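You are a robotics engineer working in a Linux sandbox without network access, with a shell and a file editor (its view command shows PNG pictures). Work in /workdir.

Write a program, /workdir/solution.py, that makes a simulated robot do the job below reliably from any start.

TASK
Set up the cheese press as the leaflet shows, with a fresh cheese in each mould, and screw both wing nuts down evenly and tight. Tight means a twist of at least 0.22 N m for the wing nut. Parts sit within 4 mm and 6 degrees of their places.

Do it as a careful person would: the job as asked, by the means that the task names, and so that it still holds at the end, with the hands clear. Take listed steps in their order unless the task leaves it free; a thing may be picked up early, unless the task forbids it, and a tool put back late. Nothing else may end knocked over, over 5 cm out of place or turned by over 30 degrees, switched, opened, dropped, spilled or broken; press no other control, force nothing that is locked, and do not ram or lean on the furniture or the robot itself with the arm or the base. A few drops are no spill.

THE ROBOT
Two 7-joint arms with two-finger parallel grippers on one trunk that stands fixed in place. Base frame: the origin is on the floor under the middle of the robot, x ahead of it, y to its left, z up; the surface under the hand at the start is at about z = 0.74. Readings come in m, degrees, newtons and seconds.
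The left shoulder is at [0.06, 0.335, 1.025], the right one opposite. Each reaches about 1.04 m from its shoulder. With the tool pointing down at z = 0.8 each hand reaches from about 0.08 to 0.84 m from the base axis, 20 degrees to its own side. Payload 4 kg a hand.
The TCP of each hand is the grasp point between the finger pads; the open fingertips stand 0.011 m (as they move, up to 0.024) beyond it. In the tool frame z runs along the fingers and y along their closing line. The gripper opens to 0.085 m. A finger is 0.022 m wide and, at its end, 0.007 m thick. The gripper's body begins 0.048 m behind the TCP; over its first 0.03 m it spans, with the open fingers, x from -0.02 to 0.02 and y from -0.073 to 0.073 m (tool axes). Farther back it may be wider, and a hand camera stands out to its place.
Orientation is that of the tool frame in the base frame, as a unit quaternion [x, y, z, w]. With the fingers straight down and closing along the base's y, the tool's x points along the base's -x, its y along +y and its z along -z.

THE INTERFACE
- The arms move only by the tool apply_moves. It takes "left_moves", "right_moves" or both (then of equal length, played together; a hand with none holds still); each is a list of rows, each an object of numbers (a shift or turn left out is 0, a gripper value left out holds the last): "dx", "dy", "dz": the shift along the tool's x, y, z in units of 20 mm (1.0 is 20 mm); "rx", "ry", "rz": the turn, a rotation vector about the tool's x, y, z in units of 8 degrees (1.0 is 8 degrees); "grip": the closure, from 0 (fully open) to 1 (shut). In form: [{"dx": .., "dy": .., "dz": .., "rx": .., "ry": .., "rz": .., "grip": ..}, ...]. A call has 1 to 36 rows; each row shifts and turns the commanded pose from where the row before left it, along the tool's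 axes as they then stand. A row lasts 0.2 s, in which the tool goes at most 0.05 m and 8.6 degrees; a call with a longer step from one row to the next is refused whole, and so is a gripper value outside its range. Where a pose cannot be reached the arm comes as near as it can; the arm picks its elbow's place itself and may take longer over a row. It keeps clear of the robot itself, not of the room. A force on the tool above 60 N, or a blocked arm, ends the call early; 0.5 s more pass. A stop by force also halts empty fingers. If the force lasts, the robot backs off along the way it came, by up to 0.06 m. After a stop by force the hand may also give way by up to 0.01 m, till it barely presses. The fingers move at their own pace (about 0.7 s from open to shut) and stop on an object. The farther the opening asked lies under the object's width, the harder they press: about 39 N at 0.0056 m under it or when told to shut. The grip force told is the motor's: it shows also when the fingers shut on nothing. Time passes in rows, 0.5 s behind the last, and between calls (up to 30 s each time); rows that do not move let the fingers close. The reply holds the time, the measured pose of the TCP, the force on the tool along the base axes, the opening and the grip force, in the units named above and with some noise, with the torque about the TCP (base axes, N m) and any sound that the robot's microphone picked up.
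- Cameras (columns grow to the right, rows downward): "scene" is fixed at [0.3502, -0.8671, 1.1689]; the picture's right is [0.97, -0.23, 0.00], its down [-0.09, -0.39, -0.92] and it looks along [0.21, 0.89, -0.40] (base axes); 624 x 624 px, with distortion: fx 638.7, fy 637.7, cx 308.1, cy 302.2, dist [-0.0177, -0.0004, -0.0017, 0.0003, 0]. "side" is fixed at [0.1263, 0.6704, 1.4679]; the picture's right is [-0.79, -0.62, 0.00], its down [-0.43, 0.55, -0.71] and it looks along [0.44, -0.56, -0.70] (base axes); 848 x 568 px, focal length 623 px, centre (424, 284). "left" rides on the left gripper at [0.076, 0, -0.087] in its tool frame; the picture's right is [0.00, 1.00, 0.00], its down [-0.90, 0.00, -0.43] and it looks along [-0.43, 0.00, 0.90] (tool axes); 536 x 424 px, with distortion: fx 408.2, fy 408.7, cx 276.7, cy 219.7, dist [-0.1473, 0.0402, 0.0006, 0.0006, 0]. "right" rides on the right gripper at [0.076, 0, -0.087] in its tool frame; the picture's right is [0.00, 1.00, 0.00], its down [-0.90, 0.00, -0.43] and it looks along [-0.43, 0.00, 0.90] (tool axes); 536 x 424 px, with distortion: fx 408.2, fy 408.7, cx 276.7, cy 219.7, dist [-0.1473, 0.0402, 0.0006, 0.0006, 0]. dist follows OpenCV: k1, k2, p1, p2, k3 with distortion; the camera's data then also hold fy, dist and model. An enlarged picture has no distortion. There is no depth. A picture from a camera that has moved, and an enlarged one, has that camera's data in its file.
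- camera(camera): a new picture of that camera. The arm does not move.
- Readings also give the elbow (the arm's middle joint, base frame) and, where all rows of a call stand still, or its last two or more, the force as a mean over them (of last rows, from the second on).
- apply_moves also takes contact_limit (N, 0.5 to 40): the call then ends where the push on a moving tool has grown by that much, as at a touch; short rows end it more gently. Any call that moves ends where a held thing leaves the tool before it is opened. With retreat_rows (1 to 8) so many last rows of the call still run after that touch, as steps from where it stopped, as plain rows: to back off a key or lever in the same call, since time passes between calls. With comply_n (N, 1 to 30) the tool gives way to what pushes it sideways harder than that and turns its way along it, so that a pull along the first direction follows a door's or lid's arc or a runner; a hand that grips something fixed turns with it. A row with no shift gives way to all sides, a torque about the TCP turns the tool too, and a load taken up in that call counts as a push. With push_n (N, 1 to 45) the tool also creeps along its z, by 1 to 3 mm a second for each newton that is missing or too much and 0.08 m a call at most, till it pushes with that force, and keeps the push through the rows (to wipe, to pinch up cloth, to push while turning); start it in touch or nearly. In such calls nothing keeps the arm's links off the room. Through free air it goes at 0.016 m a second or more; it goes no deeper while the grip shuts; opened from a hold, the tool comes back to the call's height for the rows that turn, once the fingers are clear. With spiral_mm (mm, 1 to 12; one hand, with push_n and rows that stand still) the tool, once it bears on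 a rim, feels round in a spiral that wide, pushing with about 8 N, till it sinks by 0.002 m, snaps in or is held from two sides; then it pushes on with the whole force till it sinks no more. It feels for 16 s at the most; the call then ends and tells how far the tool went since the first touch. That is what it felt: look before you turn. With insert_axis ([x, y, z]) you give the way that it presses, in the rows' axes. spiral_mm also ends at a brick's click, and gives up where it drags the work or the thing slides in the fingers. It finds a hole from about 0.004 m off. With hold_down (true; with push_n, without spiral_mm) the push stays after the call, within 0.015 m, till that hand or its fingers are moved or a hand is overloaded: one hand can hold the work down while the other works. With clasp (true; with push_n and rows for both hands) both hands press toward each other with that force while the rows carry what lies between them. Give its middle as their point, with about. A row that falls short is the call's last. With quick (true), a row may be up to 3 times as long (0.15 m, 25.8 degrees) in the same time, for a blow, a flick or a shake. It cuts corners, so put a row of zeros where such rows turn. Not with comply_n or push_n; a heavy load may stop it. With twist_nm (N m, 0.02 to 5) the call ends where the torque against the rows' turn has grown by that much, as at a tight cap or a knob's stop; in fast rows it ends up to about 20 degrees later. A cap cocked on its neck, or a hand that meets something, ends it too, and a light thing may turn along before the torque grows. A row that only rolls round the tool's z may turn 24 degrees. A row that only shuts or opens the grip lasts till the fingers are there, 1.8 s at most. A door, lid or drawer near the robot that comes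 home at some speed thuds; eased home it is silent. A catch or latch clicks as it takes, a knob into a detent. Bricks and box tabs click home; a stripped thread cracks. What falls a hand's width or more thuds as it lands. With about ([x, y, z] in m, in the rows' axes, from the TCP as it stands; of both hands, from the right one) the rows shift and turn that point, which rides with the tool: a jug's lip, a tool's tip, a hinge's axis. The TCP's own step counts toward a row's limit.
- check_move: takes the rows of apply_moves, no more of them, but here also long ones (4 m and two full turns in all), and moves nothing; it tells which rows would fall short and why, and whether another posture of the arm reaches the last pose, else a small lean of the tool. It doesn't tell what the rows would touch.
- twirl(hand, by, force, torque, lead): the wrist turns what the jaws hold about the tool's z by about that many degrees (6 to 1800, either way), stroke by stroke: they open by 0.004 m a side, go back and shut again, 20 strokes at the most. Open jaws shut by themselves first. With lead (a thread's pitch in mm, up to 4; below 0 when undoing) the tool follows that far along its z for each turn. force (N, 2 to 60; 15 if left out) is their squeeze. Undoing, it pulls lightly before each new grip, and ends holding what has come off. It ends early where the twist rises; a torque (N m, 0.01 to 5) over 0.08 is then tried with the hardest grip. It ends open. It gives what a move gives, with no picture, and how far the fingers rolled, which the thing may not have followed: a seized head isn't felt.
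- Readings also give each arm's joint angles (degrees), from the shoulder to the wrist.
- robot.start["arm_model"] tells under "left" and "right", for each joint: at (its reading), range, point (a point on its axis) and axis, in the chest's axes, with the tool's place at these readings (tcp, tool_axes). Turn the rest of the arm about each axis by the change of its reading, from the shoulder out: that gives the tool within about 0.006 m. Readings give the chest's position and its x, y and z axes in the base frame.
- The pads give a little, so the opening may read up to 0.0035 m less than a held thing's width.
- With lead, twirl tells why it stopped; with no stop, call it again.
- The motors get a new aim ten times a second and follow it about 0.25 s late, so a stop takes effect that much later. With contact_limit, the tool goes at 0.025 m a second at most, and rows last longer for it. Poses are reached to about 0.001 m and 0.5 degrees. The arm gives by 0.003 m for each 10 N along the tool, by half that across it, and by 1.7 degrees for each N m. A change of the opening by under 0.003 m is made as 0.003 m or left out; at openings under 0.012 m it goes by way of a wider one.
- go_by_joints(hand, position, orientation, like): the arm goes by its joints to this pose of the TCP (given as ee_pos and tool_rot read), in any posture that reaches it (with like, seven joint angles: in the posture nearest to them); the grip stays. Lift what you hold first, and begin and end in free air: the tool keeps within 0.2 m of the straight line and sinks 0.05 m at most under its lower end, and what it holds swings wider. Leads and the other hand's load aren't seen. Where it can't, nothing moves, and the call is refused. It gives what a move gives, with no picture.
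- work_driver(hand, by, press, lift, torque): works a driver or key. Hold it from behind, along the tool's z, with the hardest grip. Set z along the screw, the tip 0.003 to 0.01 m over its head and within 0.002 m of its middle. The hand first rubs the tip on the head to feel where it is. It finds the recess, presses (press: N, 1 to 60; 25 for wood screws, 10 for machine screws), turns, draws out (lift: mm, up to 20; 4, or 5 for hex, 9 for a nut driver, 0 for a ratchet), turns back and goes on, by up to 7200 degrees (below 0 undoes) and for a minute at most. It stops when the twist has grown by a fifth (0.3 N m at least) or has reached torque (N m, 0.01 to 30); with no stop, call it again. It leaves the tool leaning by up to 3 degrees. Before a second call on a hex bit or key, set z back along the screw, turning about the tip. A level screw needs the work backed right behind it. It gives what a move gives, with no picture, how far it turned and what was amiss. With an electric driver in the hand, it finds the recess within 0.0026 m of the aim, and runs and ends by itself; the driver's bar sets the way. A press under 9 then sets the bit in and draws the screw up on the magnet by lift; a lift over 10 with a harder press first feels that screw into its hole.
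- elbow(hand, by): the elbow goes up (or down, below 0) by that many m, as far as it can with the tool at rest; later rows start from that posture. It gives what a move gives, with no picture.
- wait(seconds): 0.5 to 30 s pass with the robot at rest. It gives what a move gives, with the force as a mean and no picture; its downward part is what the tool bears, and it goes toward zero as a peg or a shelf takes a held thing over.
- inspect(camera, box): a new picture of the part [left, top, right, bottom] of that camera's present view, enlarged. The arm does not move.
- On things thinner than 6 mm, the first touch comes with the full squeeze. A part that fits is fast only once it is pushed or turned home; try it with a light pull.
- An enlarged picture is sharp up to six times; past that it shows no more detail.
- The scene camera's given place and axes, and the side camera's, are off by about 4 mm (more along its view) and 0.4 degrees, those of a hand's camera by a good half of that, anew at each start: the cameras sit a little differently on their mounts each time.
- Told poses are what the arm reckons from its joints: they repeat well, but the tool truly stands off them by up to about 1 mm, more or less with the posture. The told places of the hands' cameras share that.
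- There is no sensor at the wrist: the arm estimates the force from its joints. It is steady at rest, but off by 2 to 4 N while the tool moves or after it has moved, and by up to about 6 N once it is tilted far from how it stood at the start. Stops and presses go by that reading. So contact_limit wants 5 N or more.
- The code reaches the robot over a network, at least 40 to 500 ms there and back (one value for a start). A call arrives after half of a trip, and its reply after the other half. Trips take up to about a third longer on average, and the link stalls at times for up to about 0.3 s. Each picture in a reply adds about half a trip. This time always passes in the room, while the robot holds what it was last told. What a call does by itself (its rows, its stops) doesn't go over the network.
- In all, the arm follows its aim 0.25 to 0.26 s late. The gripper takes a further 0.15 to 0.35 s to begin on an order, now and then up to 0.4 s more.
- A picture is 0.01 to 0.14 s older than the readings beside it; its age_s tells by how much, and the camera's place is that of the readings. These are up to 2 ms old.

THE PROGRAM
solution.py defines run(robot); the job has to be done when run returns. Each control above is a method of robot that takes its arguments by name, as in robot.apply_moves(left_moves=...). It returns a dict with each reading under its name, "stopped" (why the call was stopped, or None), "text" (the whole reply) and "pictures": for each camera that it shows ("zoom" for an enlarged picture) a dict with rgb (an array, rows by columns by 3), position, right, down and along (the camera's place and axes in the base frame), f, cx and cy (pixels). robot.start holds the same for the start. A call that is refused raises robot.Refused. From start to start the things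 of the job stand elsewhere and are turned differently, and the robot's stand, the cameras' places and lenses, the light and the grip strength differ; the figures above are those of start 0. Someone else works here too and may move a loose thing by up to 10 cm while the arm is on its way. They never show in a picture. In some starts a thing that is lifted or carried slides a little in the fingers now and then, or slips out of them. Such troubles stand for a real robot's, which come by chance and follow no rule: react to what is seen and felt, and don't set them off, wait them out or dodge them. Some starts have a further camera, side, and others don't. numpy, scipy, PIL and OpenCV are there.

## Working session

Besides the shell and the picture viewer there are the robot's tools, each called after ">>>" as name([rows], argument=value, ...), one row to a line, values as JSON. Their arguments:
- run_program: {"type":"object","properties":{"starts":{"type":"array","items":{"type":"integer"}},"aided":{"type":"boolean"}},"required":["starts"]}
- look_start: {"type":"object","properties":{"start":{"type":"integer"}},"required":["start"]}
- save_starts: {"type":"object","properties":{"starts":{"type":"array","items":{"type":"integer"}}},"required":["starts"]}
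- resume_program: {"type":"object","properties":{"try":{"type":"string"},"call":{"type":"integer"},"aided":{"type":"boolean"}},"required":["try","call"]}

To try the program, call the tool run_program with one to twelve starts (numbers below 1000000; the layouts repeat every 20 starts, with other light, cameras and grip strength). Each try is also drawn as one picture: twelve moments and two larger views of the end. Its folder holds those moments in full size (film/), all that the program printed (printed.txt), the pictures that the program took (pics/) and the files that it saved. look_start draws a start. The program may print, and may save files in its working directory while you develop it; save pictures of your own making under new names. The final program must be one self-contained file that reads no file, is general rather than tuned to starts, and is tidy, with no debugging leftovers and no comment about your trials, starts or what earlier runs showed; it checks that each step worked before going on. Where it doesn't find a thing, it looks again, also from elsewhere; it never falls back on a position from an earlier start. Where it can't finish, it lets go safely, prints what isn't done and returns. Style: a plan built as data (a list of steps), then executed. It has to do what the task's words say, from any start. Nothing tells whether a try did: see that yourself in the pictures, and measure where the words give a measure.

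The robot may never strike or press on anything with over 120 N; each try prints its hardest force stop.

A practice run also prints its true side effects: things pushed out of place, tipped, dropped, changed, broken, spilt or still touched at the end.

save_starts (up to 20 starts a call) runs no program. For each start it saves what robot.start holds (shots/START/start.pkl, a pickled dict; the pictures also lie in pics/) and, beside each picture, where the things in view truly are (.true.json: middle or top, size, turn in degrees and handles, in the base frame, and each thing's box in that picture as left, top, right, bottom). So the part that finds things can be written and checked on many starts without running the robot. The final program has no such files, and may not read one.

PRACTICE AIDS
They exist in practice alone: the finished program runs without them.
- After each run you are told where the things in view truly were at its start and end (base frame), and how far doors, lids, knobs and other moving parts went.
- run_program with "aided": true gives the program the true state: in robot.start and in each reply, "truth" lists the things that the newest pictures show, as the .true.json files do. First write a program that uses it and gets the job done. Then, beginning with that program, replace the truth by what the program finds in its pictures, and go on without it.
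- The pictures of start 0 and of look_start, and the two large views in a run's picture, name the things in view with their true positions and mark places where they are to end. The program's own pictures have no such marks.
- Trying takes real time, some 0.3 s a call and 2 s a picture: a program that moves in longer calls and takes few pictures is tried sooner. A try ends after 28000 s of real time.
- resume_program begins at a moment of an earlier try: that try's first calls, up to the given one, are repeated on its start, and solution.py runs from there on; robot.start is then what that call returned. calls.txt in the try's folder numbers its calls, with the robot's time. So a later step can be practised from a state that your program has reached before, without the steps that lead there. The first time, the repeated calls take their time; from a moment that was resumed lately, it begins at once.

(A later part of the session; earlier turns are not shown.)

```bash
cd /workdir; ls; wc -l src/*
```

```text
dev
pics
runs
shots
solution.py
src
src_030
src_034
start0
   250 src/a_geometry.py
   191 src/b_parts.py
   303 src/c_vision.py
   259 src/d_arm.py
   244 src/e_room.py
   200 src/f_planner.py
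   226 src/g_pilot.py
   345 src/h_job.py
  2018 total
# Notes (cheese press)
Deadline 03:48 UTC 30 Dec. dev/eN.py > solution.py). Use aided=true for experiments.
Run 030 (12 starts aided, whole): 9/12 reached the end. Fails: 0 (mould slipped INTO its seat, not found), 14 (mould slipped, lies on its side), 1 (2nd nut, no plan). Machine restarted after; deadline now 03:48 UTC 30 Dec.
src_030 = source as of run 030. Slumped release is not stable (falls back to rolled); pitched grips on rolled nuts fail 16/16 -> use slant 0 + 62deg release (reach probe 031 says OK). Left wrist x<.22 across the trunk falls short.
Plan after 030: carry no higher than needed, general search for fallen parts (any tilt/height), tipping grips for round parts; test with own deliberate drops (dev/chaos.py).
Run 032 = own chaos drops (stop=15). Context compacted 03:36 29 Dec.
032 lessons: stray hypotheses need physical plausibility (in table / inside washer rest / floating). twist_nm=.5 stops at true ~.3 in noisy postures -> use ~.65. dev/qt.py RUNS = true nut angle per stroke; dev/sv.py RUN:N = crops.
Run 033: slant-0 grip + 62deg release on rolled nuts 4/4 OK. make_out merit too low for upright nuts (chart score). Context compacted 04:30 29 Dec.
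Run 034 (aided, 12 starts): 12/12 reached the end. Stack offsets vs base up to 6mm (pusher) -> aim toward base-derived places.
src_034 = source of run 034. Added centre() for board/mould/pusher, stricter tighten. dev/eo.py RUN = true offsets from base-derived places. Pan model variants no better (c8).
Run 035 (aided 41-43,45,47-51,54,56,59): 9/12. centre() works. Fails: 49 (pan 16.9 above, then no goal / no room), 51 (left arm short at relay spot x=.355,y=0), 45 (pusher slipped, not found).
```

```bash
cd /workdir; cat src/a_geometry.py src/b_parts.py
```

```text
"""Sets up the cheese press: finds every part with the hand cameras, stacks the parts in the
leaflet's order and screws both wing nuts down in turns until they are tight.

Lengths are in metres and angles in degrees, except in the part models, which are in millimetres.
"""
import contextlib
import itertools
from collections import namedtuple

import cv2
import numpy as np
from scipy.spatial.transform import Rotation

MM = 0.001
TABLE = 0.74
X, Y, Z = np.eye(3)


class Trouble(Exception):
    """A step did not work out; it may be tried again."""


class GiveUp(Exception):
    """The job cannot go on."""


# ------------------------------------------------------------------------------------ geometry

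def spin(axis, degrees):
    return cv2.Rodrigues(np.radians(degrees) * np.asarray(axis, float))[0]


def turn_of(matrix):
    """The rotation vector of a matrix, in degrees."""
    return np.degrees(Rotation.from_matrix(matrix).as_rotvec())


def wrap(angle, period=360.0):
    return (angle + period / 2) % period - period / 2


def bearing(vector):
    return np.degrees(np.arctan2(vector[1], vector[0]))


def norm(vector):
    return np.linalg.norm(vector, axis=-1)


def unit(vector):
    return vector / np.maximum(norm(vector), 1e-12)[..., None]


def level(vector):
    return np.array([vector[0], vector[1], 0.0])


class Pose:
    """A frame: its origin p and its axes, the columns of R."""

    def __init__(self, p=(0, 0, 0), R=np.eye(3)):
        self.p, self.R = np.array(p, float), R

    @staticmethod
    def flat(x, y, z, yaw=0.0):
        return Pose((x, y, z), spin(Z, yaw))

    def __matmul__(self, other):
        return Pose(self(other.p), self.R @ other.R)

    def __call__(self, points):
        return points @ self.R.T + self.p

    def local(self, points):
        return (points - self.p) @ self.R

    def inverse(self):
        return Pose(-self.p @ self.R, self.R.T)

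    def shifted(self, shift):
        return Pose(self.p + shift, self.R)

    def turned(self, vector, about=None):
        """Turned by a rotation vector in degrees, about its origin or another point."""
        R = spin(vector, 1.0)
        about = self.p if about is None else about
        return Pose(about + R @ (self.p - about), R @ self.R)

    @property
    def yaw(self):
        return bearing(self.R[:, 0])

    @property
    def tilt(self):
        return np.degrees(np.arccos(np.clip(self.R[2, 2], -1, 1)))


class Prism:
    """A convex outline drawn out along z."""

    def __init__(self, outline, low, high, pose):
        sides = np.roll(outline, -1, 0) - outline
        normals = unit(np.c_[sides[:, 1], -sides[:, 0]])
        normals *= np.sign(((outline - outline.mean(0)) * normals).sum(1))[:, None]
        self.normals = np.vstack([np.c_[normals, np.zeros(len(normals))], Z, -Z])
        self.offsets = np.r_[(normals * outline).sum(1), high, -low]
        self.pose = pose

    def distance(self, points):
        return (self.pose.local(points) @ self.normals.T - self.offsets).max(1)

    def chord(self, points, eye):
        """The share of each line from a point to the eye that runs inside."""
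        points, eye = self.pose.local(points), self.pose.local(eye)
        rate = (eye - points) @ self.normals.T
        rate[np.abs(rate) < 1e-12] = 1e-12
        cut = (self.offsets - points @ self.normals.T) / rate
        enter = np.where(rate < 0, cut, 0).max(1).clip(0)
        return (np.where(rate > 0, cut, 1).min(1) - enter).clip(0)


class Drum:
    """An upright cylinder, hollow if it has a bore."""

    def __init__(self, centre, radius, low, high, bore):
        self.centre, self.radius, self.low, self.high, self.bore = centre, radius, low, high, bore

    def distance(self, points):
        radii, heights = norm(points[:, :2] - self.centre), points[:, 2]
        return np.max([radii - self.radius, (self.bore or -1) - radii, self.low - heights, heights - self.high], 0)

    def chord(self, points, eye):
        ray = eye - points
        rise = np.where(np.abs(ray[:, 2]) < 1e-12, 1e-12, ray[:, 2])
        ends = np.sort((np.array([self.low, self.high]) - points[:, 2:]) / rise[:, None], 1).clip(0, 1)
        start, run = points[:, :2] - self.centre, ray[:, :2]
        square = (run ** 2).sum(1) + 1e-16
        middle = -(start * run).sum(1) / square

        def inside(radius):
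            half = np.sqrt((middle ** 2 - ((start ** 2).sum(1) - radius ** 2) / square).clip(0))
            return (np.minimum(middle + half, ends[:, 1]) - np.maximum(middle - half, ends[:, 0])).clip(0)

        return inside(self.radius) - inside(self.bore)


def rectangle(length, width, at=(0, 0)):
    return np.array([(-1, -1), (1, -1), (1, 1), (-1, 1)]) * (length / 2, width / 2) + at


class Shape:
    """A model in millimetres: edges to look for, solids that hide edges, and points to keep clear of."""

    def __init__(self, spacing):
        self.spacing = spacing
        self.edges = np.zeros((0, 7))
        self.skin, self.bounds = np.zeros((0, 3)), None
        self.middle = self.size = None
        self.walls, self.solids = [], []

    def add_edges(self, points, tangents, weight):
        if weight:
            rows = np.c_[points * MM, np.broadcast_to(tangents, points.shape), np.full(len(points), weight)]
            self.edges = np.vstack([self.edges, rows])

    def line(self, start, end, weight=1.0, pose=Pose()):
        start, end = pose(np.array(start, float)), pose(np.array(end, float))
        count = max(1, round(norm(end - start) / self.spacing))
        self.add_edges(start + (end - start) * ((np.arange(count) + 0.5) / count)[:, None], unit(end - start), weight)
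        return self

    def loop(self, outline, z, weight=1.0, pose=Pose()):
        for a, b in zip(outline, np.roll(outline, -1, 0)):
            self.line((*a, z), (*b, z), weight, pose)
        return self

    def ring(self, radius, z, weight=1.0, at=(0, 0)):
        angle = np.linspace(0, 2 * np.pi, max(16, round(2 * np.pi * radius / self.spacing)), endpoint=False)
        c, s = np.cos(angle), np.sin(angle)
        self.add_edges(np.c_[at[0] + radius * c, at[1] + radius * s, z + 0 * c], np.c_[-s, c, 0 * c], weight)
        return self

    def prism(self, outline, low, high, top=1.0, foot=0.4, pose=Pose()):
        outline = np.array(outline, float)
        self.solids.append(Prism(outline * MM, low * MM, high * MM, Pose(pose.p * MM, pose.R)))
        self.loop(outline, high, top, pose).loop(outline, low, foot, pose)
        for corner in outline:
            self.line((*corner, low), (*corner, high), min(top, foot), pose)
        rim = np.vstack([np.linspace(a, b, int(norm(b - a) / 5) + 1, endpoint=False)
                         for a, b in zip(outline, np.roll(outline, -1, 0))])
        grid = np.mgrid[rim[:, 0].min():rim[:, 0].max():7, rim[:, 1].min():rim[:, 1].max():7].reshape(2, -1).T
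        face = [q for q in grid if cv2.pointPolygonTest(outline.astype(np.float32), tuple(q), False) > 0]
        self.add_skin(rim, low, high, face, pose)
        return self

    def block(self, length, width, low, high, weight=1.0, at=(0, 0)):
        """A wooden block with its edges chamfered by 2 mm."""
        self.prism(rectangle(length, width, at), low + 2, high - 2, top=weight, foot=weight / 2)
        return self.prism(rectangle(length - 4, width - 4, at), high - 2, high, top=weight / 2, foot=0)

    def drum(self, radius, low, high, top=1.0, foot=0.4, side=0.7, bore=0.0, at=(0, 0)):
        self.solids.append(Drum(np.array(at) * MM, radius * MM, low * MM, high * MM, bore * MM))
        self.ring(radius, high, top, at).ring(radius, low, foot, at)
        if side:
            count = max(1, round((high - low) / self.spacing))
            heights = low + (high - low) * (np.arange(count) + 0.5) / count
            self.walls.append((np.array(at) * MM, radius * MM, heights * MM, side))
        circles = []
        for r in np.arange(radius, bore, -6):
            angle = np.linspace(0, 2 * np.pi, int(r * 1.4) + 4, endpoint=False)
            circles.append(np.c_[np.cos(angle), np.sin(angle)] * r + at)
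        self.add_skin(circles[0], low, high, np.vstack(circles), Pose())
        return self

    def add_skin(self, rim, low, high, face, pose):
        layers = [np.c_[rim, np.full(len(rim), z)] for z in np.linspace(low, high, int((high - low) / 12) + 2)]
        layers.append(np.c_[np.reshape(face, (-1, 2)), np.full(len(face), high)])
        self.skin = np.vstack([self.skin, pose(np.vstack(layers)) * MM])
        self.bounds = np.array([self.skin.min(0), self.skin.max(0)])
        self.middle, self.size = self.bounds.mean(0), np.ptp(self.bounds, axis=0)

    def outline(self, eye):
        """Points, tangents and weights of the edges, with the round walls' outlines as seen from eye."""
        rows = [self.edges]
        for centre, radius, heights, weight in self.walls:
            distance = norm(eye[:2] - centre)
            if distance > 1.5 * radius:
                for sign in (-1, 1):
                    angle = np.radians(bearing(eye[:2] - centre)) + sign * np.arccos(radius / distance)
                    x, y = centre + radius * np.array([np.cos(angle), np.sin(angle)])
                    rows.append(np.array([(x, y, z, 0, 0, 1, weight) for z in heights]))
        rows = np.vstack(rows)
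        return rows[:, :3], rows[:, 3:6], rows[:, 6]

    def may_hide(self, points, eye):
        """Whether the box round the shape meets the box round the lines of sight, up to the shape's top."""
        if not len(self.skin):
            return bool(self.solids)
        low, high = self.bounds
        tops = points + (eye - points) * ((high[2] - points[:, 2:]) / (eye[2] - points[:, 2:])).clip(0, 1)
        ends = np.vstack([points, tops if eye[2] > high[2] else eye])
        return (ends.min(0) < high).all() and (ends.max(0) > low).all()

    def distance(self, points):
        """How far the nearest of the points is from the shape, below 0 if it is inside."""
        return min(solid.distance(points).min() for solid in self.solids)

    def depth_inside(self, points, eye):
        """How far the line of sight from each point runs through this shape."""
        return sum(solid.chord(points, eye) for solid in self.solids) * norm(eye - points)


# --------------------------------------------------------------------------------------- parts

STACK, ROD = 0.046, 0.115
RODS = np.outer((-1, 1), ROD * X)
ROD_TOP = 0.158
WING = [(7.5, 2), (18, 5), (24, 14), (23, 22), (16, 23), (7.5, 11.6)]
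THREAD_PITCH = 0.00125


def base_shape():
    shape = Shape(5).block(290, 136, 0, 26)
    shape.spacing = 2.5
    for at in itertools.product((-55, 55), (-54, 54)):
        shape.block(28, 10, 24, 34, 0.7, at)
    for side in (-1, 1):
        shape.block(10, 36, 24, 34, 0.7, (side * 97.5, 0))
        shape.drum(7, 26, 33, top=0, foot=0, side=0, at=(side * 115, 0))
        shape.drum(4, 33, 157, top=0, foot=0, side=0.6, at=(side * 115, 0)).ring(3, 158, 1.0, (side * 115, 0))
    return shape


def pan_shape():
    shape = Shape(4).prism(rectangle(182, 94), 1, 3, top=0, foot=0.3)
    for side in (-1, 1):
        shape.prism(rectangle(182, 2, (0, side * 46)), 3, 19, top=0, foot=0)
        shape.prism(rectangle(2, 90, (side * 90, 0)), 3, 19, top=0, foot=0)
    return shape.loop(rectangle(182, 94), 19).loop(rectangle(178, 90), 19, 0.6).loop(rectangle(178, 90), 3, 0.6)


def board_shape():
    shape = Shape(3.5).prism(rectangle(173, 85), 0, 8)
    for x in (-46, 46):
        shape.drum(35, 8, 13, top=0.8, foot=0.4, side=0, bore=32, at=(x, 0))
        shape.ring(32, 13, 0.8, (x, 0)).ring(32, 8, 0.4, (x, 0))
    return shape.drum(7, 8, 35, top=0.5, foot=0.3, side=0.5).ring(6, 36, 0.5)


def bar_shape():
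    shape = Shape(4).prism(rectangle(276, 34), 0, 20)
    shape.spacing = 1.3
    return shape.ring(5.2, 20, 1.0, (-115, 0)).ring(5.2, 20, 1.0, (115, 0))


def nut_shape():
    shape = Shape(1.3).drum(9, 0, 10.6, bore=4.2, foot=0.7).ring(4.2, 10.6)
    for side in (-1, 1):
        shape.prism(np.array(WING) * (side, 1), -2, 2, top=1, foot=1, pose=Pose(R=spin(X, 90)))
    return shape


def rest_shape():
    shape = Shape(2.5).block(92, 44, 0, 8)
    for x in (-25, 25):
        shape.drum(8.5, 8, 17, top=0, foot=0, side=0, at=(x, 0)).drum(3, 17, 22, top=0.6, foot=0, side=0, at=(x, 0))
    return shape


def leaflet_shape():
    shape = Shape(7).line((-210, 0, 1), (210, 0, 1))
    card = Pose(R=spin(X, 63))
    shape.prism(rectangle(420, 297, (0, 148.5)), -2, 0, top=0, foot=0, pose=card)
    for x in (-210, 210):
        shape.line((x, 0, 0), (x, 297, 0), 1.0, card)
    return shape


# How a part's frame sits over the table in the ways that it may rest. A nut may lie on its hub with
# its wings level, or have rolled onto one wing tip, or have slumped onto both.
UPRIGHT = Pose()
ON_POST = Pose((0, 0, 0.017))
NUT_LYING = Pose((0, -0.011, 0.009), spin(X, -90))
NUT_ROLLED = Pose(NUT_LYING.p, NUT_LYING.R)
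NUT_SLUMPED = Pose((0, -0.0096, 0.013), spin(X, -119.5))

# A colour is brightness, red over green and green over blue, in logs and relative to the table.
Colour = namedtuple("Colour", "mean spread spots")


class Kind:
    """A sort of thing. Its period is the turn after which it looks the same, or 0 if it is round; its rests
    are how it is laid out, and its tumbles how else it may lie after a fall."""

    def __init__(self, name, shape, period, colours=(), rests=(UPRIGHT,), tilts=()):
        self.name, self.shape, self.period, self.colours, self.rests = name, shape, period, colours, rests
        self.tumbles = [self.tipped(tilt) for tilt in tilts]

    def tipped(self, tilt):
        R = spin(X, -tilt)
        return Pose((0, -(R @ self.shape.middle)[1], -(self.shape.skin @ R[2]).min()), R)


def spots_round(radius, z, at=(0, 0)):
    return [(at[0] + radius * np.cos(a), at[1] + radius * np.sin(a), z) for a in np.arange(8) * np.pi / 4]


def spots_over(xs, ys, z):
    return list(itertools.product(xs, ys, [z]))


ORANGE = (0.14, 0.135, 0.16), (0.25, 0.06, 0.11)
DARK_WOOD = (-0.45, 0.19, 0.0), (0.3, 0.1, 0.17)
BLACK = (-1.9, 0.35, 0.1), (0.6, 0.4, 0.5)
WHITE = (0.6, -0.2, -0.28), (0.45, 0.1, 0.12)
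BRASS = (-0.25, 0.13, 1.2), (0.95, 0.17, 0.58)
BARE_TABLE = (-0.1, 0.02, 0.02), (0.4, 0.09, 0.1)

BASE = Kind("base", base_shape(), 180, [
    Colour(*ORANGE, spots_over((-130, -80, -30, 30, 80, 130), (-55, -30, 30, 55), 26)),
    Colour(*DARK_WOOD, spots_over((-55, 55), (-54, 54), 34) + spots_over((-97.5, 97.5), (0,), 34))])
PAN = Kind("whey pan", pan_shape(), 180, [
    Colour((0.4, -0.15, -0.27), (0.6, 0.17, 0.15), spots_over((-75, -40, 0, 40, 75), (-30, 0, 30), 4))])
BOARD = Kind("draining board", board_shape(), 180, [
    Colour((0.48, -0.02, 0.01), (0.25, 0.07, 0.09), spots_over((-78, -46, -18, 18, 46, 78), (-35, -5, 5, 35), 8))])
MOULD = Kind("mould", Shape(2.5).drum(30, 0, 50, bore=27.6).ring(27.6, 50).ring(27.6, 0, 0.4), 0, [
    Colour((0.5, -0.2, -0.28), (0.55, 0.12, 0.15), spots_round(27.5, 50))], tilts=(30, 60, 90))
CHEESE = Kind("cheese", Shape(2.5).drum(25.5, 2, 42, top=0.6).drum(23, 42, 44, foot=0, side=0), 0, [
    Colour((0.7, -0.13, 0.04), (0.25, 0.08, 0.11), spots_round(17, 44) + spots_round(7, 44))], tilts=(30, 60, 90))
FOLLOWER = Kind("follower", Shape(2).drum(26, 0, 12).drum(8, 12, 29, top=0.5).ring(6, 31), 0, [
    Colour((0.42, 0.0, 0.05), (0.2, 0.05, 0.08), spots_round(19, 12)), Colour(*BARE_TABLE, spots_round(36, 0))],
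    tilts=(30, 60, 90, 112, 135, 160))
PUSHER = Kind("pusher block", Shape(2).drum(19, 0, 30, bore=9.5).ring(9.5, 30), 0, [
    Colour(*DARK_WOOD, spots_round(14, 30)), Colour(*BLACK, spots_round(3, 30)), Colour(*BARE_TABLE, spots_round(34, 0))],
    tilts=(30, 60, 90))
BAR = Kind("crossbar", bar_shape(), 180, [
    Colour(*ORANGE, spots_over((-130, -90, -45, 0, 45, 90, 130), (-9, 9), 20)),
    Colour((-1.2, 0.3, 0.3), (0.8, 0.4, 0.5), spots_over((-115, 115), (0,), 20))], tilts=(90,))
WASHER = Kind("washer", Shape(1.3).drum(14, 0, 4, bore=4.5).ring(4.5, 4), 0, [
    Colour((0.4, -0.16, -0.26), (0.65, 0.17, 0.14), spots_round(9, 4))], (ON_POST, UPRIGHT), (30, 60))
NUT = Kind("wing nut", nut_shape(), 180, [
    Colour(*BRASS, spots_over((-18, 18), (0,), 15) + spots_over((-14, -7, 7, 14), (0,), 8.5))],
    (NUT_LYING, NUT_SLUMPED, UPRIGHT))
REST = Kind("washer rest", rest_shape(), 180)
LEAFLET = Kind("leaflet", leaflet_shape(), 360, [
    Colour(*WHITE, spots_over(range(-200, 201, 25), (6,), 4)),
    Colour(*BARE_TABLE, spots_over((-225, 225), (5, 10), 4) + spots_over((-150, -50, 50, 150), (-10,), 4))])
ROD_END = Kind("rod", Shape(0.8).drum(4, -28, -1, top=0.3, foot=0, side=0.5).ring(3, 0), 0)


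# ------------------------------------------------------------------------------- the hand's body

FULL_OPENING = 0.0853
PAD_HALF = 0.011
WRIST = 0.3094


def fingertip(opening):
    """How far the fingertips stand beyond the TCP."""
    return np.sqrt(0.057 ** 2 - max(opening / 2 - 0.0063, 0) ** 2) - 0.033


def hand_boxes(opening):
    """Boxes (lowest and highest corner, tool frame) that cover the hand; the first two are the pads."""
    half, tip = opening / 2, fingertip(opening)
    fingers = [((-PAD_HALF, half, tip - 0.0375), (PAD_HALF, half + 0.007, tip)),
               ((-0.008, half + 0.007, tip - 0.041), (0.008, half + 0.0135, tip - 0.007)),
               ((-0.019, half, -0.048), (0.019, half + 0.029, tip - 0.039)),
               ((-0.019, 0.0, -0.1), (0.019, 0.063 + 0.26 * half, -0.045))]
    boxes = []
    for low, high in fingers:
        boxes += [(low, high), ((low[0], -high[1], low[2]), (high[0], -low[1], high[2]))]
    return np.array(boxes + [((-0.038, -0.038, -0.135), (0.038, 0.038, -0.078)),
                             ((-0.054, -0.018, -0.125), (-0.03, 0.018, -0.081)),
                             ((0.03, -0.016, -0.12), (0.099, 0.016, -0.082)),
                             ((-0.046, -0.046, -0.172), (0.078, 0.046, -0.133)),
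                             ((-0.048, -0.048, -0.35), (0.048, 0.048, -0.17))])


BOX_MARGINS = np.array([1, 1, 1.5, 1.5, 3, 3, 5, 5, 6, 6, 7, 10, 18]) * MM


def finger_shape(opening):
    """The fingers as they block the hand camera's view."""
    shape = Shape(1)
    for low, high in hand_boxes(opening)[:8]:
        outline = rectangle(*(high - low + 0.0016)[:2], (high + low)[:2] / 2)
        shape.solids.append(Prism(outline, low[2], high[2] + 0.0008, Pose()))
    return shape


def pad_strips(opening):
    """The light strips on the pads' sides that face the camera."""
    shape, half, tip = Shape(1.2), opening / MM / 2, fingertip(opening) / MM
    for side in (-1, 1):
        inner, outer = side * (half + 1.4), side * (half + 6.5)
        outline = (inner, 3.2), (outer, 3.2), (outer, 37.2), (inner, 37.2)
        corners = [(11.2, y, tip - back) for y, back in outline]
        for a, b, weight in zip(corners, np.roll(corners, -1, 0), (4, 1, 4, 1)):
            shape.line(a, b, weight)
    return shape
```

```bash
cd /workdir; cat src/c_vision.py
```

```text
# -------------------------------------------------------------------------------------- vision

Fit = namedtuple("Fit", "pose quality seen doubt")


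def freedom(shifts=(), turns=(), lever=(0, 0, 0)):
    """The ways a pose may be off, each at its full range: shifts, and turns about a point lever behind it."""
    rows = [(*shift, 0, 0, 0) for shift in shifts] + [(*np.cross(np.radians(turn), lever), *turn) for turn in turns]
    return np.array(rows, float)


def displaced(pose, twist):
    return pose.turned(twist[3:]).shifted(twist[:3])


def motions(free, levers):
    return free[:, None, :3] + np.cross(np.radians(free[:, None, 3:]), levers)


def doubt_of(shape, pose, free, firmness):
    """How far the shape's edges may be off, in the mean."""
    moves = motions(free, shape.edges[:, :3] @ pose.R.T)
    metric = np.einsum("inc,jnc->ij", moves, moves) / moves.shape[1]
    return np.sqrt(np.trace(np.linalg.solve(firmness + 3 * np.eye(len(free)), metric)))


def sample(image, pixels):
    shape = pixels.shape[:-1]
    pixels = pixels.astype(np.float32).reshape(shape[0], -1, 2)
    values = cv2.remap(image, pixels, None, cv2.INTER_LINEAR, borderMode=cv2.BORDER_REPLICATE)
    return values.reshape(shape + image.shape[2:])


def edge_field(image, floor):
    """Each pixel's edge as a vector at twice the angle of its normal, near unit length where it is clear."""
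    dx, dy = (cv2.Sobel(image, -1, *order) / 8 for order in ((1, 0), (0, 1)))
    xx, yy, xy = (dx * dx).sum(2), (dy * dy).sum(2), (dx * dy).sum(2)
    return np.dstack([xx - yy, 2 * xy]) / (xx + yy + floor ** 2)[..., None]


def doubled(normals):
    return np.c_[normals[:, 0] ** 2 - normals[:, 1] ** 2, 2 * normals[:, 0] * normals[:, 1]]


def camera_pose(picture):
    u, _, v = np.linalg.svd(np.c_[picture["right"], picture["down"], picture["along"]])
    return Pose(picture["position"], u @ v)


class Sight:
    """What the camera of a picture can see from a pose; screens are the (shape, pose) pairs in its way."""

    def __init__(self, picture, camera, screens=()):
        self.camera, self.screens = camera, list(screens)
        self.focal = np.array([picture["f"], picture.get("fy", picture["f"])])
        self.centre = np.array([picture["cx"], picture["cy"]]) - 0.5
        self.lens = picture.get("dist", np.zeros(5))
        self.size = np.array(picture["rgb"].shape[1::-1])

    def project(self, points):
        local = self.camera.local(points)
        flat = (local[..., :2] / np.maximum(local[..., 2:], 0.01)).clip(-1.3, 1.3)
        x, y = flat[..., 0], flat[..., 1]
        square = x * x + y * y
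        k1, k2, p1, p2, k3 = self.lens
        bent = flat * (1 + square * (k1 + square * (k2 + square * k3)))[..., None]
        bent += np.stack([2 * p1 * x * y + p2 * (square + 2 * x * x), p1 * (square + 2 * y * y) + 2 * p2 * x * y], -1)
        return bent * self.focal + self.centre

    def framed(self, pixels, margin=4):
        return ((pixels > margin) & (pixels < self.size - 1 - margin)).all(-1)

    def shows(self, points, screens=()):
        shown = self.framed(self.project(points))
        for shape, pose in [*self.screens, *screens]:
            if not shown.any():
                break
            ends, eye = pose.local(points[shown]), pose.local(self.camera.p)
            if shape.may_hide(ends, eye):
                shown[shown] = shape.depth_inside(ends, eye) < 0.0008
        return shown


class View(Sight):
    """A sight with its picture."""

    def __init__(self, picture, camera, screens=()):
        super().__init__(picture, camera, screens)
        self.rgb = cv2.GaussianBlur(picture["rgb"].astype(np.float32), (0, 0), 0.8)
        self.image = np.log(self.rgb + 40)
        self.floor = max(0.02, 3 * np.median(norm(cv2.Sobel(self.image, -1, 1, 0) / 8)))
        self.field = edge_field(self.image, 1.5 * self.floor)

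    def colours(self):
        """The picture in the terms of a Colour: the many brown pixels give the table's own."""
        logs = np.log(self.rgb + 8)
        colours = np.dstack([logs.mean(2), -np.diff(logs, axis=2)])
        brown = ((colours > (3.9, 0.08, 0.12)) & (colours < (5.4, 0.38, 0.55))).all(2)
        return colours - (np.median(colours[brown], 0) if brown.any() else 0)


def likeness(colours, colour):
    """From 0 to 1, how well colours match, allowing for the darker, warmer light in the shade."""
    off, shade = (colours - colour.mean) / colour.spread, np.array([-0.25, 0.1, 0.12]) / colour.spread
    distance = (off ** 2).sum(-1) - (off @ shade) ** 2 / (1 + shade @ shade)
    return (1 + distance / 6) ** -3.0


class Trace:
    """The visible edges of a posed shape in one view, and how they move in it with the pose."""

    def __init__(self, view, shape, pose, free, screens):
        points, tangents, weights = shape.outline(pose.local(view.camera.p))
        points, tangents = pose(points), tangents @ pose.R.T
        shown = view.shows(points, [(shape, pose), *screens])
        self.view, self.points, self.tangents, self.weights = view, points[shown], tangents[shown], weights[shown]
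        self.origin, self.free = pose, free
        self.slack = np.hypot(0.7, 0.00025 * view.focal[0] / max(norm(view.camera.p - pose.p), 0.08))
        self.place(pose)

    def place(self, pose):
        move = pose @ self.origin.inverse()
        points, project = move(self.points), self.view.project
        self.pixels = project(points)
        self.along = unit(project(points + self.tangents @ move.R.T * 1e-4) - self.pixels)
        self.normals = self.along[:, ::-1] * (1, -1)
        self.flow = (project(points + 0.01 * motions(self.free, points - pose.p)) - self.pixels) / 0.01
        self.slopes = (self.flow * self.normals).sum(2).T

    def firmness(self, shares=1.0):
        return (self.slopes.T * self.weights * shares) @ self.slopes / (3 * self.slack ** 2)

    def vote(self, steps, blur):
        """For each trial step in the free ways, the weight of the edges that land on an edge of the picture."""
        field = cv2.GaussianBlur(self.view.field, (0, 0), blur)
        keep = slice(None, None, len(self.weights) // 250 + 1)
        pixels = self.pixels[keep] + np.tensordot(steps, self.flow[:, keep], 1)
        return (sample(field, pixels) * doubled(self.normals[keep])).sum(2) @ self.weights[keep] * keep.step

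    def match(self, window):
        """The distance in pixels from each edge to the nearest clear one in the picture, and how clear that is."""
        offsets = np.arange(-2 * window - 1, 2 * window + 1.1, 0.5)
        across = self.pixels[:, None] + offsets[:, None] * self.normals[:, None]
        profile = sum(sample(self.view.image, across + t * self.along[:, None]) for t in (-2, -1, 0, 1, 2)) / 5
        step = norm(profile[:, 2:] - profile[:, :-2])
        left, middle, right = step[:, :-2], step[:, 1:-1], step[:, 2:]
        clear = middle ** 2 / (middle ** 2 + self.view.floor ** 2) * ((middle >= left) & (middle > right))
        clear *= np.sqrt(middle / (middle.max(1, keepdims=True) + 1e-9))
        best = (clear * np.exp(-0.5 * (offsets[2:-2] / window) ** 2)).argmax(1)
        at = np.arange(len(best)), best
        fraction = (left[at] - right[at]) / np.minimum(left[at] - 2 * middle[at] + right[at], -1e-9) / 2
        return offsets[2:-2][best] + 0.5 * fraction.clip(-1, 1), clear[at]


def trial_steps(slopes, weights):
    """A grid over the free ways, dense where they move the edges much, and its spacing in pixels."""
    strengths, ways = np.linalg.eigh((slopes.T * weights) @ slopes / weights.sum())
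    spans, spacing = np.sqrt(strengths.clip(0)), 1.0
    while np.prod(2 * np.round(spans / spacing) + 1) > 4000:
        spacing *= 1.2
    counts = np.round(spans / spacing).astype(int)
    axes = [np.arange(-n, n + 1) / max(n, 1) for n in counts]
    return np.stack(np.meshgrid(*axes), -1).reshape(-1, len(axes)) @ ways.T, spacing


def settle(views, shape, guess, free, screens, step, window):
    """Draws the shape's edges onto the pictures' edges, from the guess moved by step."""
    traces = [Trace(view, shape, displaced(guess, step @ free), free, screens) for view in views]
    traces = [trace for trace in traces if len(trace.weights)]
    if not traces:
        return Fit(guess, 0.0, 0.0, np.inf)
    for narrowing in (1.0, 0.7, 0.5, 0.3, 0.0, 0.0, 0.0):
        firmness, pull, hits = 0.0, -3.0 * step, 0.0
        for trace in traces:
            trace.place(displaced(guess, step @ free))
            width = max(trace.slack, narrowing * window)
            gaps, clear = trace.match(width + 0.5)
            shares = clear / (1 + (gaps / width / 1.5) ** 2) ** 2
            firmness += trace.firmness(shares)
            pull += (trace.slopes.T * trace.weights * shares) @ gaps / (3 * trace.slack ** 2)
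            hits += (trace.weights * clear) @ np.exp(-0.5 * (gaps / trace.slack) ** 2)
        step = step + np.linalg.solve(firmness + 3 * np.eye(len(free)), pull)
    seen = sum(trace.weights.sum() for trace in traces)
    return Fit(displaced(guess, step @ free), hits / (seen + 3), seen / shape.edges[:, 6].sum(),
               doubt_of(shape, guess, free, firmness))


def fit(views, shape, guess, free, screens=()):
    """The pose near the guess at which the shape's edges best match the views."""
    traces = [Trace(view, shape, guess, free, screens) for view in views]
    traces = [trace for trace in traces if len(trace.weights) > 5]
    if not traces:
        return Fit(guess, 0.0, 0.0, np.inf)
    steps, spacing = trial_steps(np.vstack([t.slopes for t in traces]), np.hstack([t.weights for t in traces]))
    votes = sum(trace.vote(steps, 0.6 * spacing) for trace in traces)
    views = [trace.view for trace in traces]
    fits = [settle(views, shape, guess, free, screens, 0 * steps[0], 3.0)]
    for _ in range(3):
        step = steps[votes.argmax()]
        fits.append(settle(views, shape, guess, free, screens, step, 1.5 * spacing + 1))
        votes[np.abs((steps - step) @ traces[0].slopes.T).mean(1) < spacing + 1] = -np.inf
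    return max(fits, key=lambda found: found.quality)


def on_table(kind, rest, shift, turn):
    """The freedom of a part that rests on something level."""
    return freedom([shift * X, shift * Y], [turn * Z] if kind.period or rest.tilt else [])


def anyhow(kind, pose, shift, turn):
    """The freedom of a part that lies on anything and at any tilt."""
    axes = pose.R.T[:3 if kind.period else 2]
    return freedom(shift * np.eye(3), turn * axes, -pose.R @ kind.shape.middle)


class Chart:
    """Pictures from above, redrawn on level planes, in which parts are searched all over."""

    CELL = 0.0025

    def __init__(self, views, low, high):
        self.views, self.low = views, np.array(low)
        axes = [np.arange(a, b, self.CELL) for a, b in zip(low, high)]
        self.grid = np.stack(np.meshgrid(*axes), -1)
        self.layers, self.planes = [], {}
        for view in views:
            u, v = np.meshgrid(*(np.arange(0, n, 4) for n in view.size))
            rays = np.dstack([(np.dstack([u, v]) - view.centre) / view.focal, np.ones(u.shape)]).reshape(-1, 3)
            ends = view.camera(rays * 0.25)
            free = view.shows(ends).reshape(u.shape) | ~view.framed(view.project(ends)).reshape(u.shape)
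            free = cv2.resize(cv2.erode(free.astype(np.float32), np.ones((5, 5))), tuple(map(int, view.size)))
            self.layers.append(np.dstack([cv2.GaussianBlur(view.image, (0, 0), 0.6), view.colours(), free]))

    def plane(self, z):
        """The edge field, the colours and what is seen at all, for things at height z."""
        if z not in self.planes:
            points = np.dstack([self.grid, np.full(self.grid.shape[:2], TABLE + z)])
            total = np.zeros(self.grid.shape[:2] + (6,), np.float32)
            for view, layer in zip(self.views, self.layers):
                pixels = view.project(points)
                inside = view.framed(pixels)
                if inside.any():
                    box = np.ix_(*(np.flatnonzero(inside.any(axis)) for axis in (1, 0)))
                    drawn = np.dstack([sample(part.copy(), pixels[box]) for part in (layer[..., :3], layer[..., 3:])])
                    weight = inside[box] * drawn[..., 6] / (0.1 + norm((pixels[box] - view.centre) / view.focal) ** 2)
                    field = edge_field(drawn[..., :3].copy(), 2.2 * view.floor)
                    total[box] += np.dstack([field, drawn[..., 3:6], np.ones(weight.shape)]) * weight[..., None]
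            mean = total[..., :5] / np.maximum(total[..., 5:], 1e-6)
            self.planes[z] = cv2.GaussianBlur(mean[..., :2], (0, 0), 0.7), mean[..., 2:], total[..., 5] > 0.1
        return self.planes[z]

    def gather(self, image, points, values):
        """At each cell, the sum over the points of their values times the image at their offset."""
        cells = np.round(points[:, :2] / self.CELL).astype(int)
        reach = np.abs(cells).max(0)
        stamp = np.zeros((2 * reach[1] + 1, 2 * reach[0] + 1, values.shape[1]), np.float32)
        np.add.at(stamp, tuple((cells + reach).T[::-1]), values)
        padded = cv2.copyMakeBorder(image, *map(int, reach[[1, 1, 0, 0]]), cv2.BORDER_CONSTANT)
        return cv2.matchTemplate(padded, stamp, cv2.TM_CCORR)

    def tints(self, kind, rest, raised):
        """The spots of a part's colours, each with the likeness to that colour at their height."""
        patches = [(colour, raised(np.array(colour.spots) * MM)) for colour in kind.colours]
        if rest in kind.tumbles:
            skin = raised(kind.shape.skin)
            patches = [(kind.colours[0], skin[skin[:, 2] >= np.quantile(skin[:, 2], 0.8)])]
        for colour, spots in patches[:1] if raised.p[2] > rest.p[2] else patches:
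            _, colours, known = self.plane(np.round(spots[:, 2].mean() / 0.004) * 0.004)
            yield (likeness(colours, colour) * known).astype(np.float32), spots

    def search(self, kind, rest, count, lift=0.0):
        """Places where the kind may rest in this way, so high over the table, with their scores."""
        tints = list(self.tints(kind, rest, rest.shifted(lift * Z)))
        rest = rest.shifted(lift * Z)
        points, tangents, weights = kind.shape.outline(rest.local(Z))
        shown = kind.shape.depth_inside(points, rest.local(Z)) < 0.0008
        points, tangents = rest(points), tangents @ rest.R.T
        shown &= (np.abs(tangents[:, 2]) < 0.6) & (weights >= 0.5) & (points[:, 2] < lift + 0.07)
        points, tangents, weights = points[shown], tangents[shown], weights[shown] / weights[shown].sum()
        heights = np.round(points[:, 2] / 0.004) * 0.004
        radius = norm(points[:, :2]).max()
        period = 360 if rest.tilt else kind.period
        yaws = np.arange(0, period, np.degrees(2.4 * self.CELL / radius)) if period else [0.0]
        if kind is LEAFLET:
            yaws = np.arange(-120, -59, 2.0)
        best, best_yaw = np.zeros(self.grid.shape[:2]), np.zeros(self.grid.shape[:2])
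        for yaw in yaws:
            turn = Pose(R=spin(Z, yaw))
            stamps = -doubled(unit(turn(tangents)[:, :2])) * weights[:, None]
            edges = sum(self.gather(self.plane(z)[0], turn(points[heights == z]), stamps[heights == z])
                        for z in np.unique(heights))
            tones = [self.gather(image, turn(spots), np.full((len(spots), 1), 1 / len(spots))) for image, spots in tints]
            score = edges * np.prod(np.add(tones, 0.02), 0) ** (1 / len(tones))
            best_yaw[score > best] = yaw
            best = np.maximum(best, score)
        found = []
        for _ in range(count):
            cell = np.unravel_index(best.argmax(), best.shape)
            found.append((best[cell], Pose.flat(*self.grid[cell], TABLE, best_yaw[cell]) @ rest))
            best[norm(self.grid - self.grid[cell]) < min(radius, 0.03)] = 0
        return found
```

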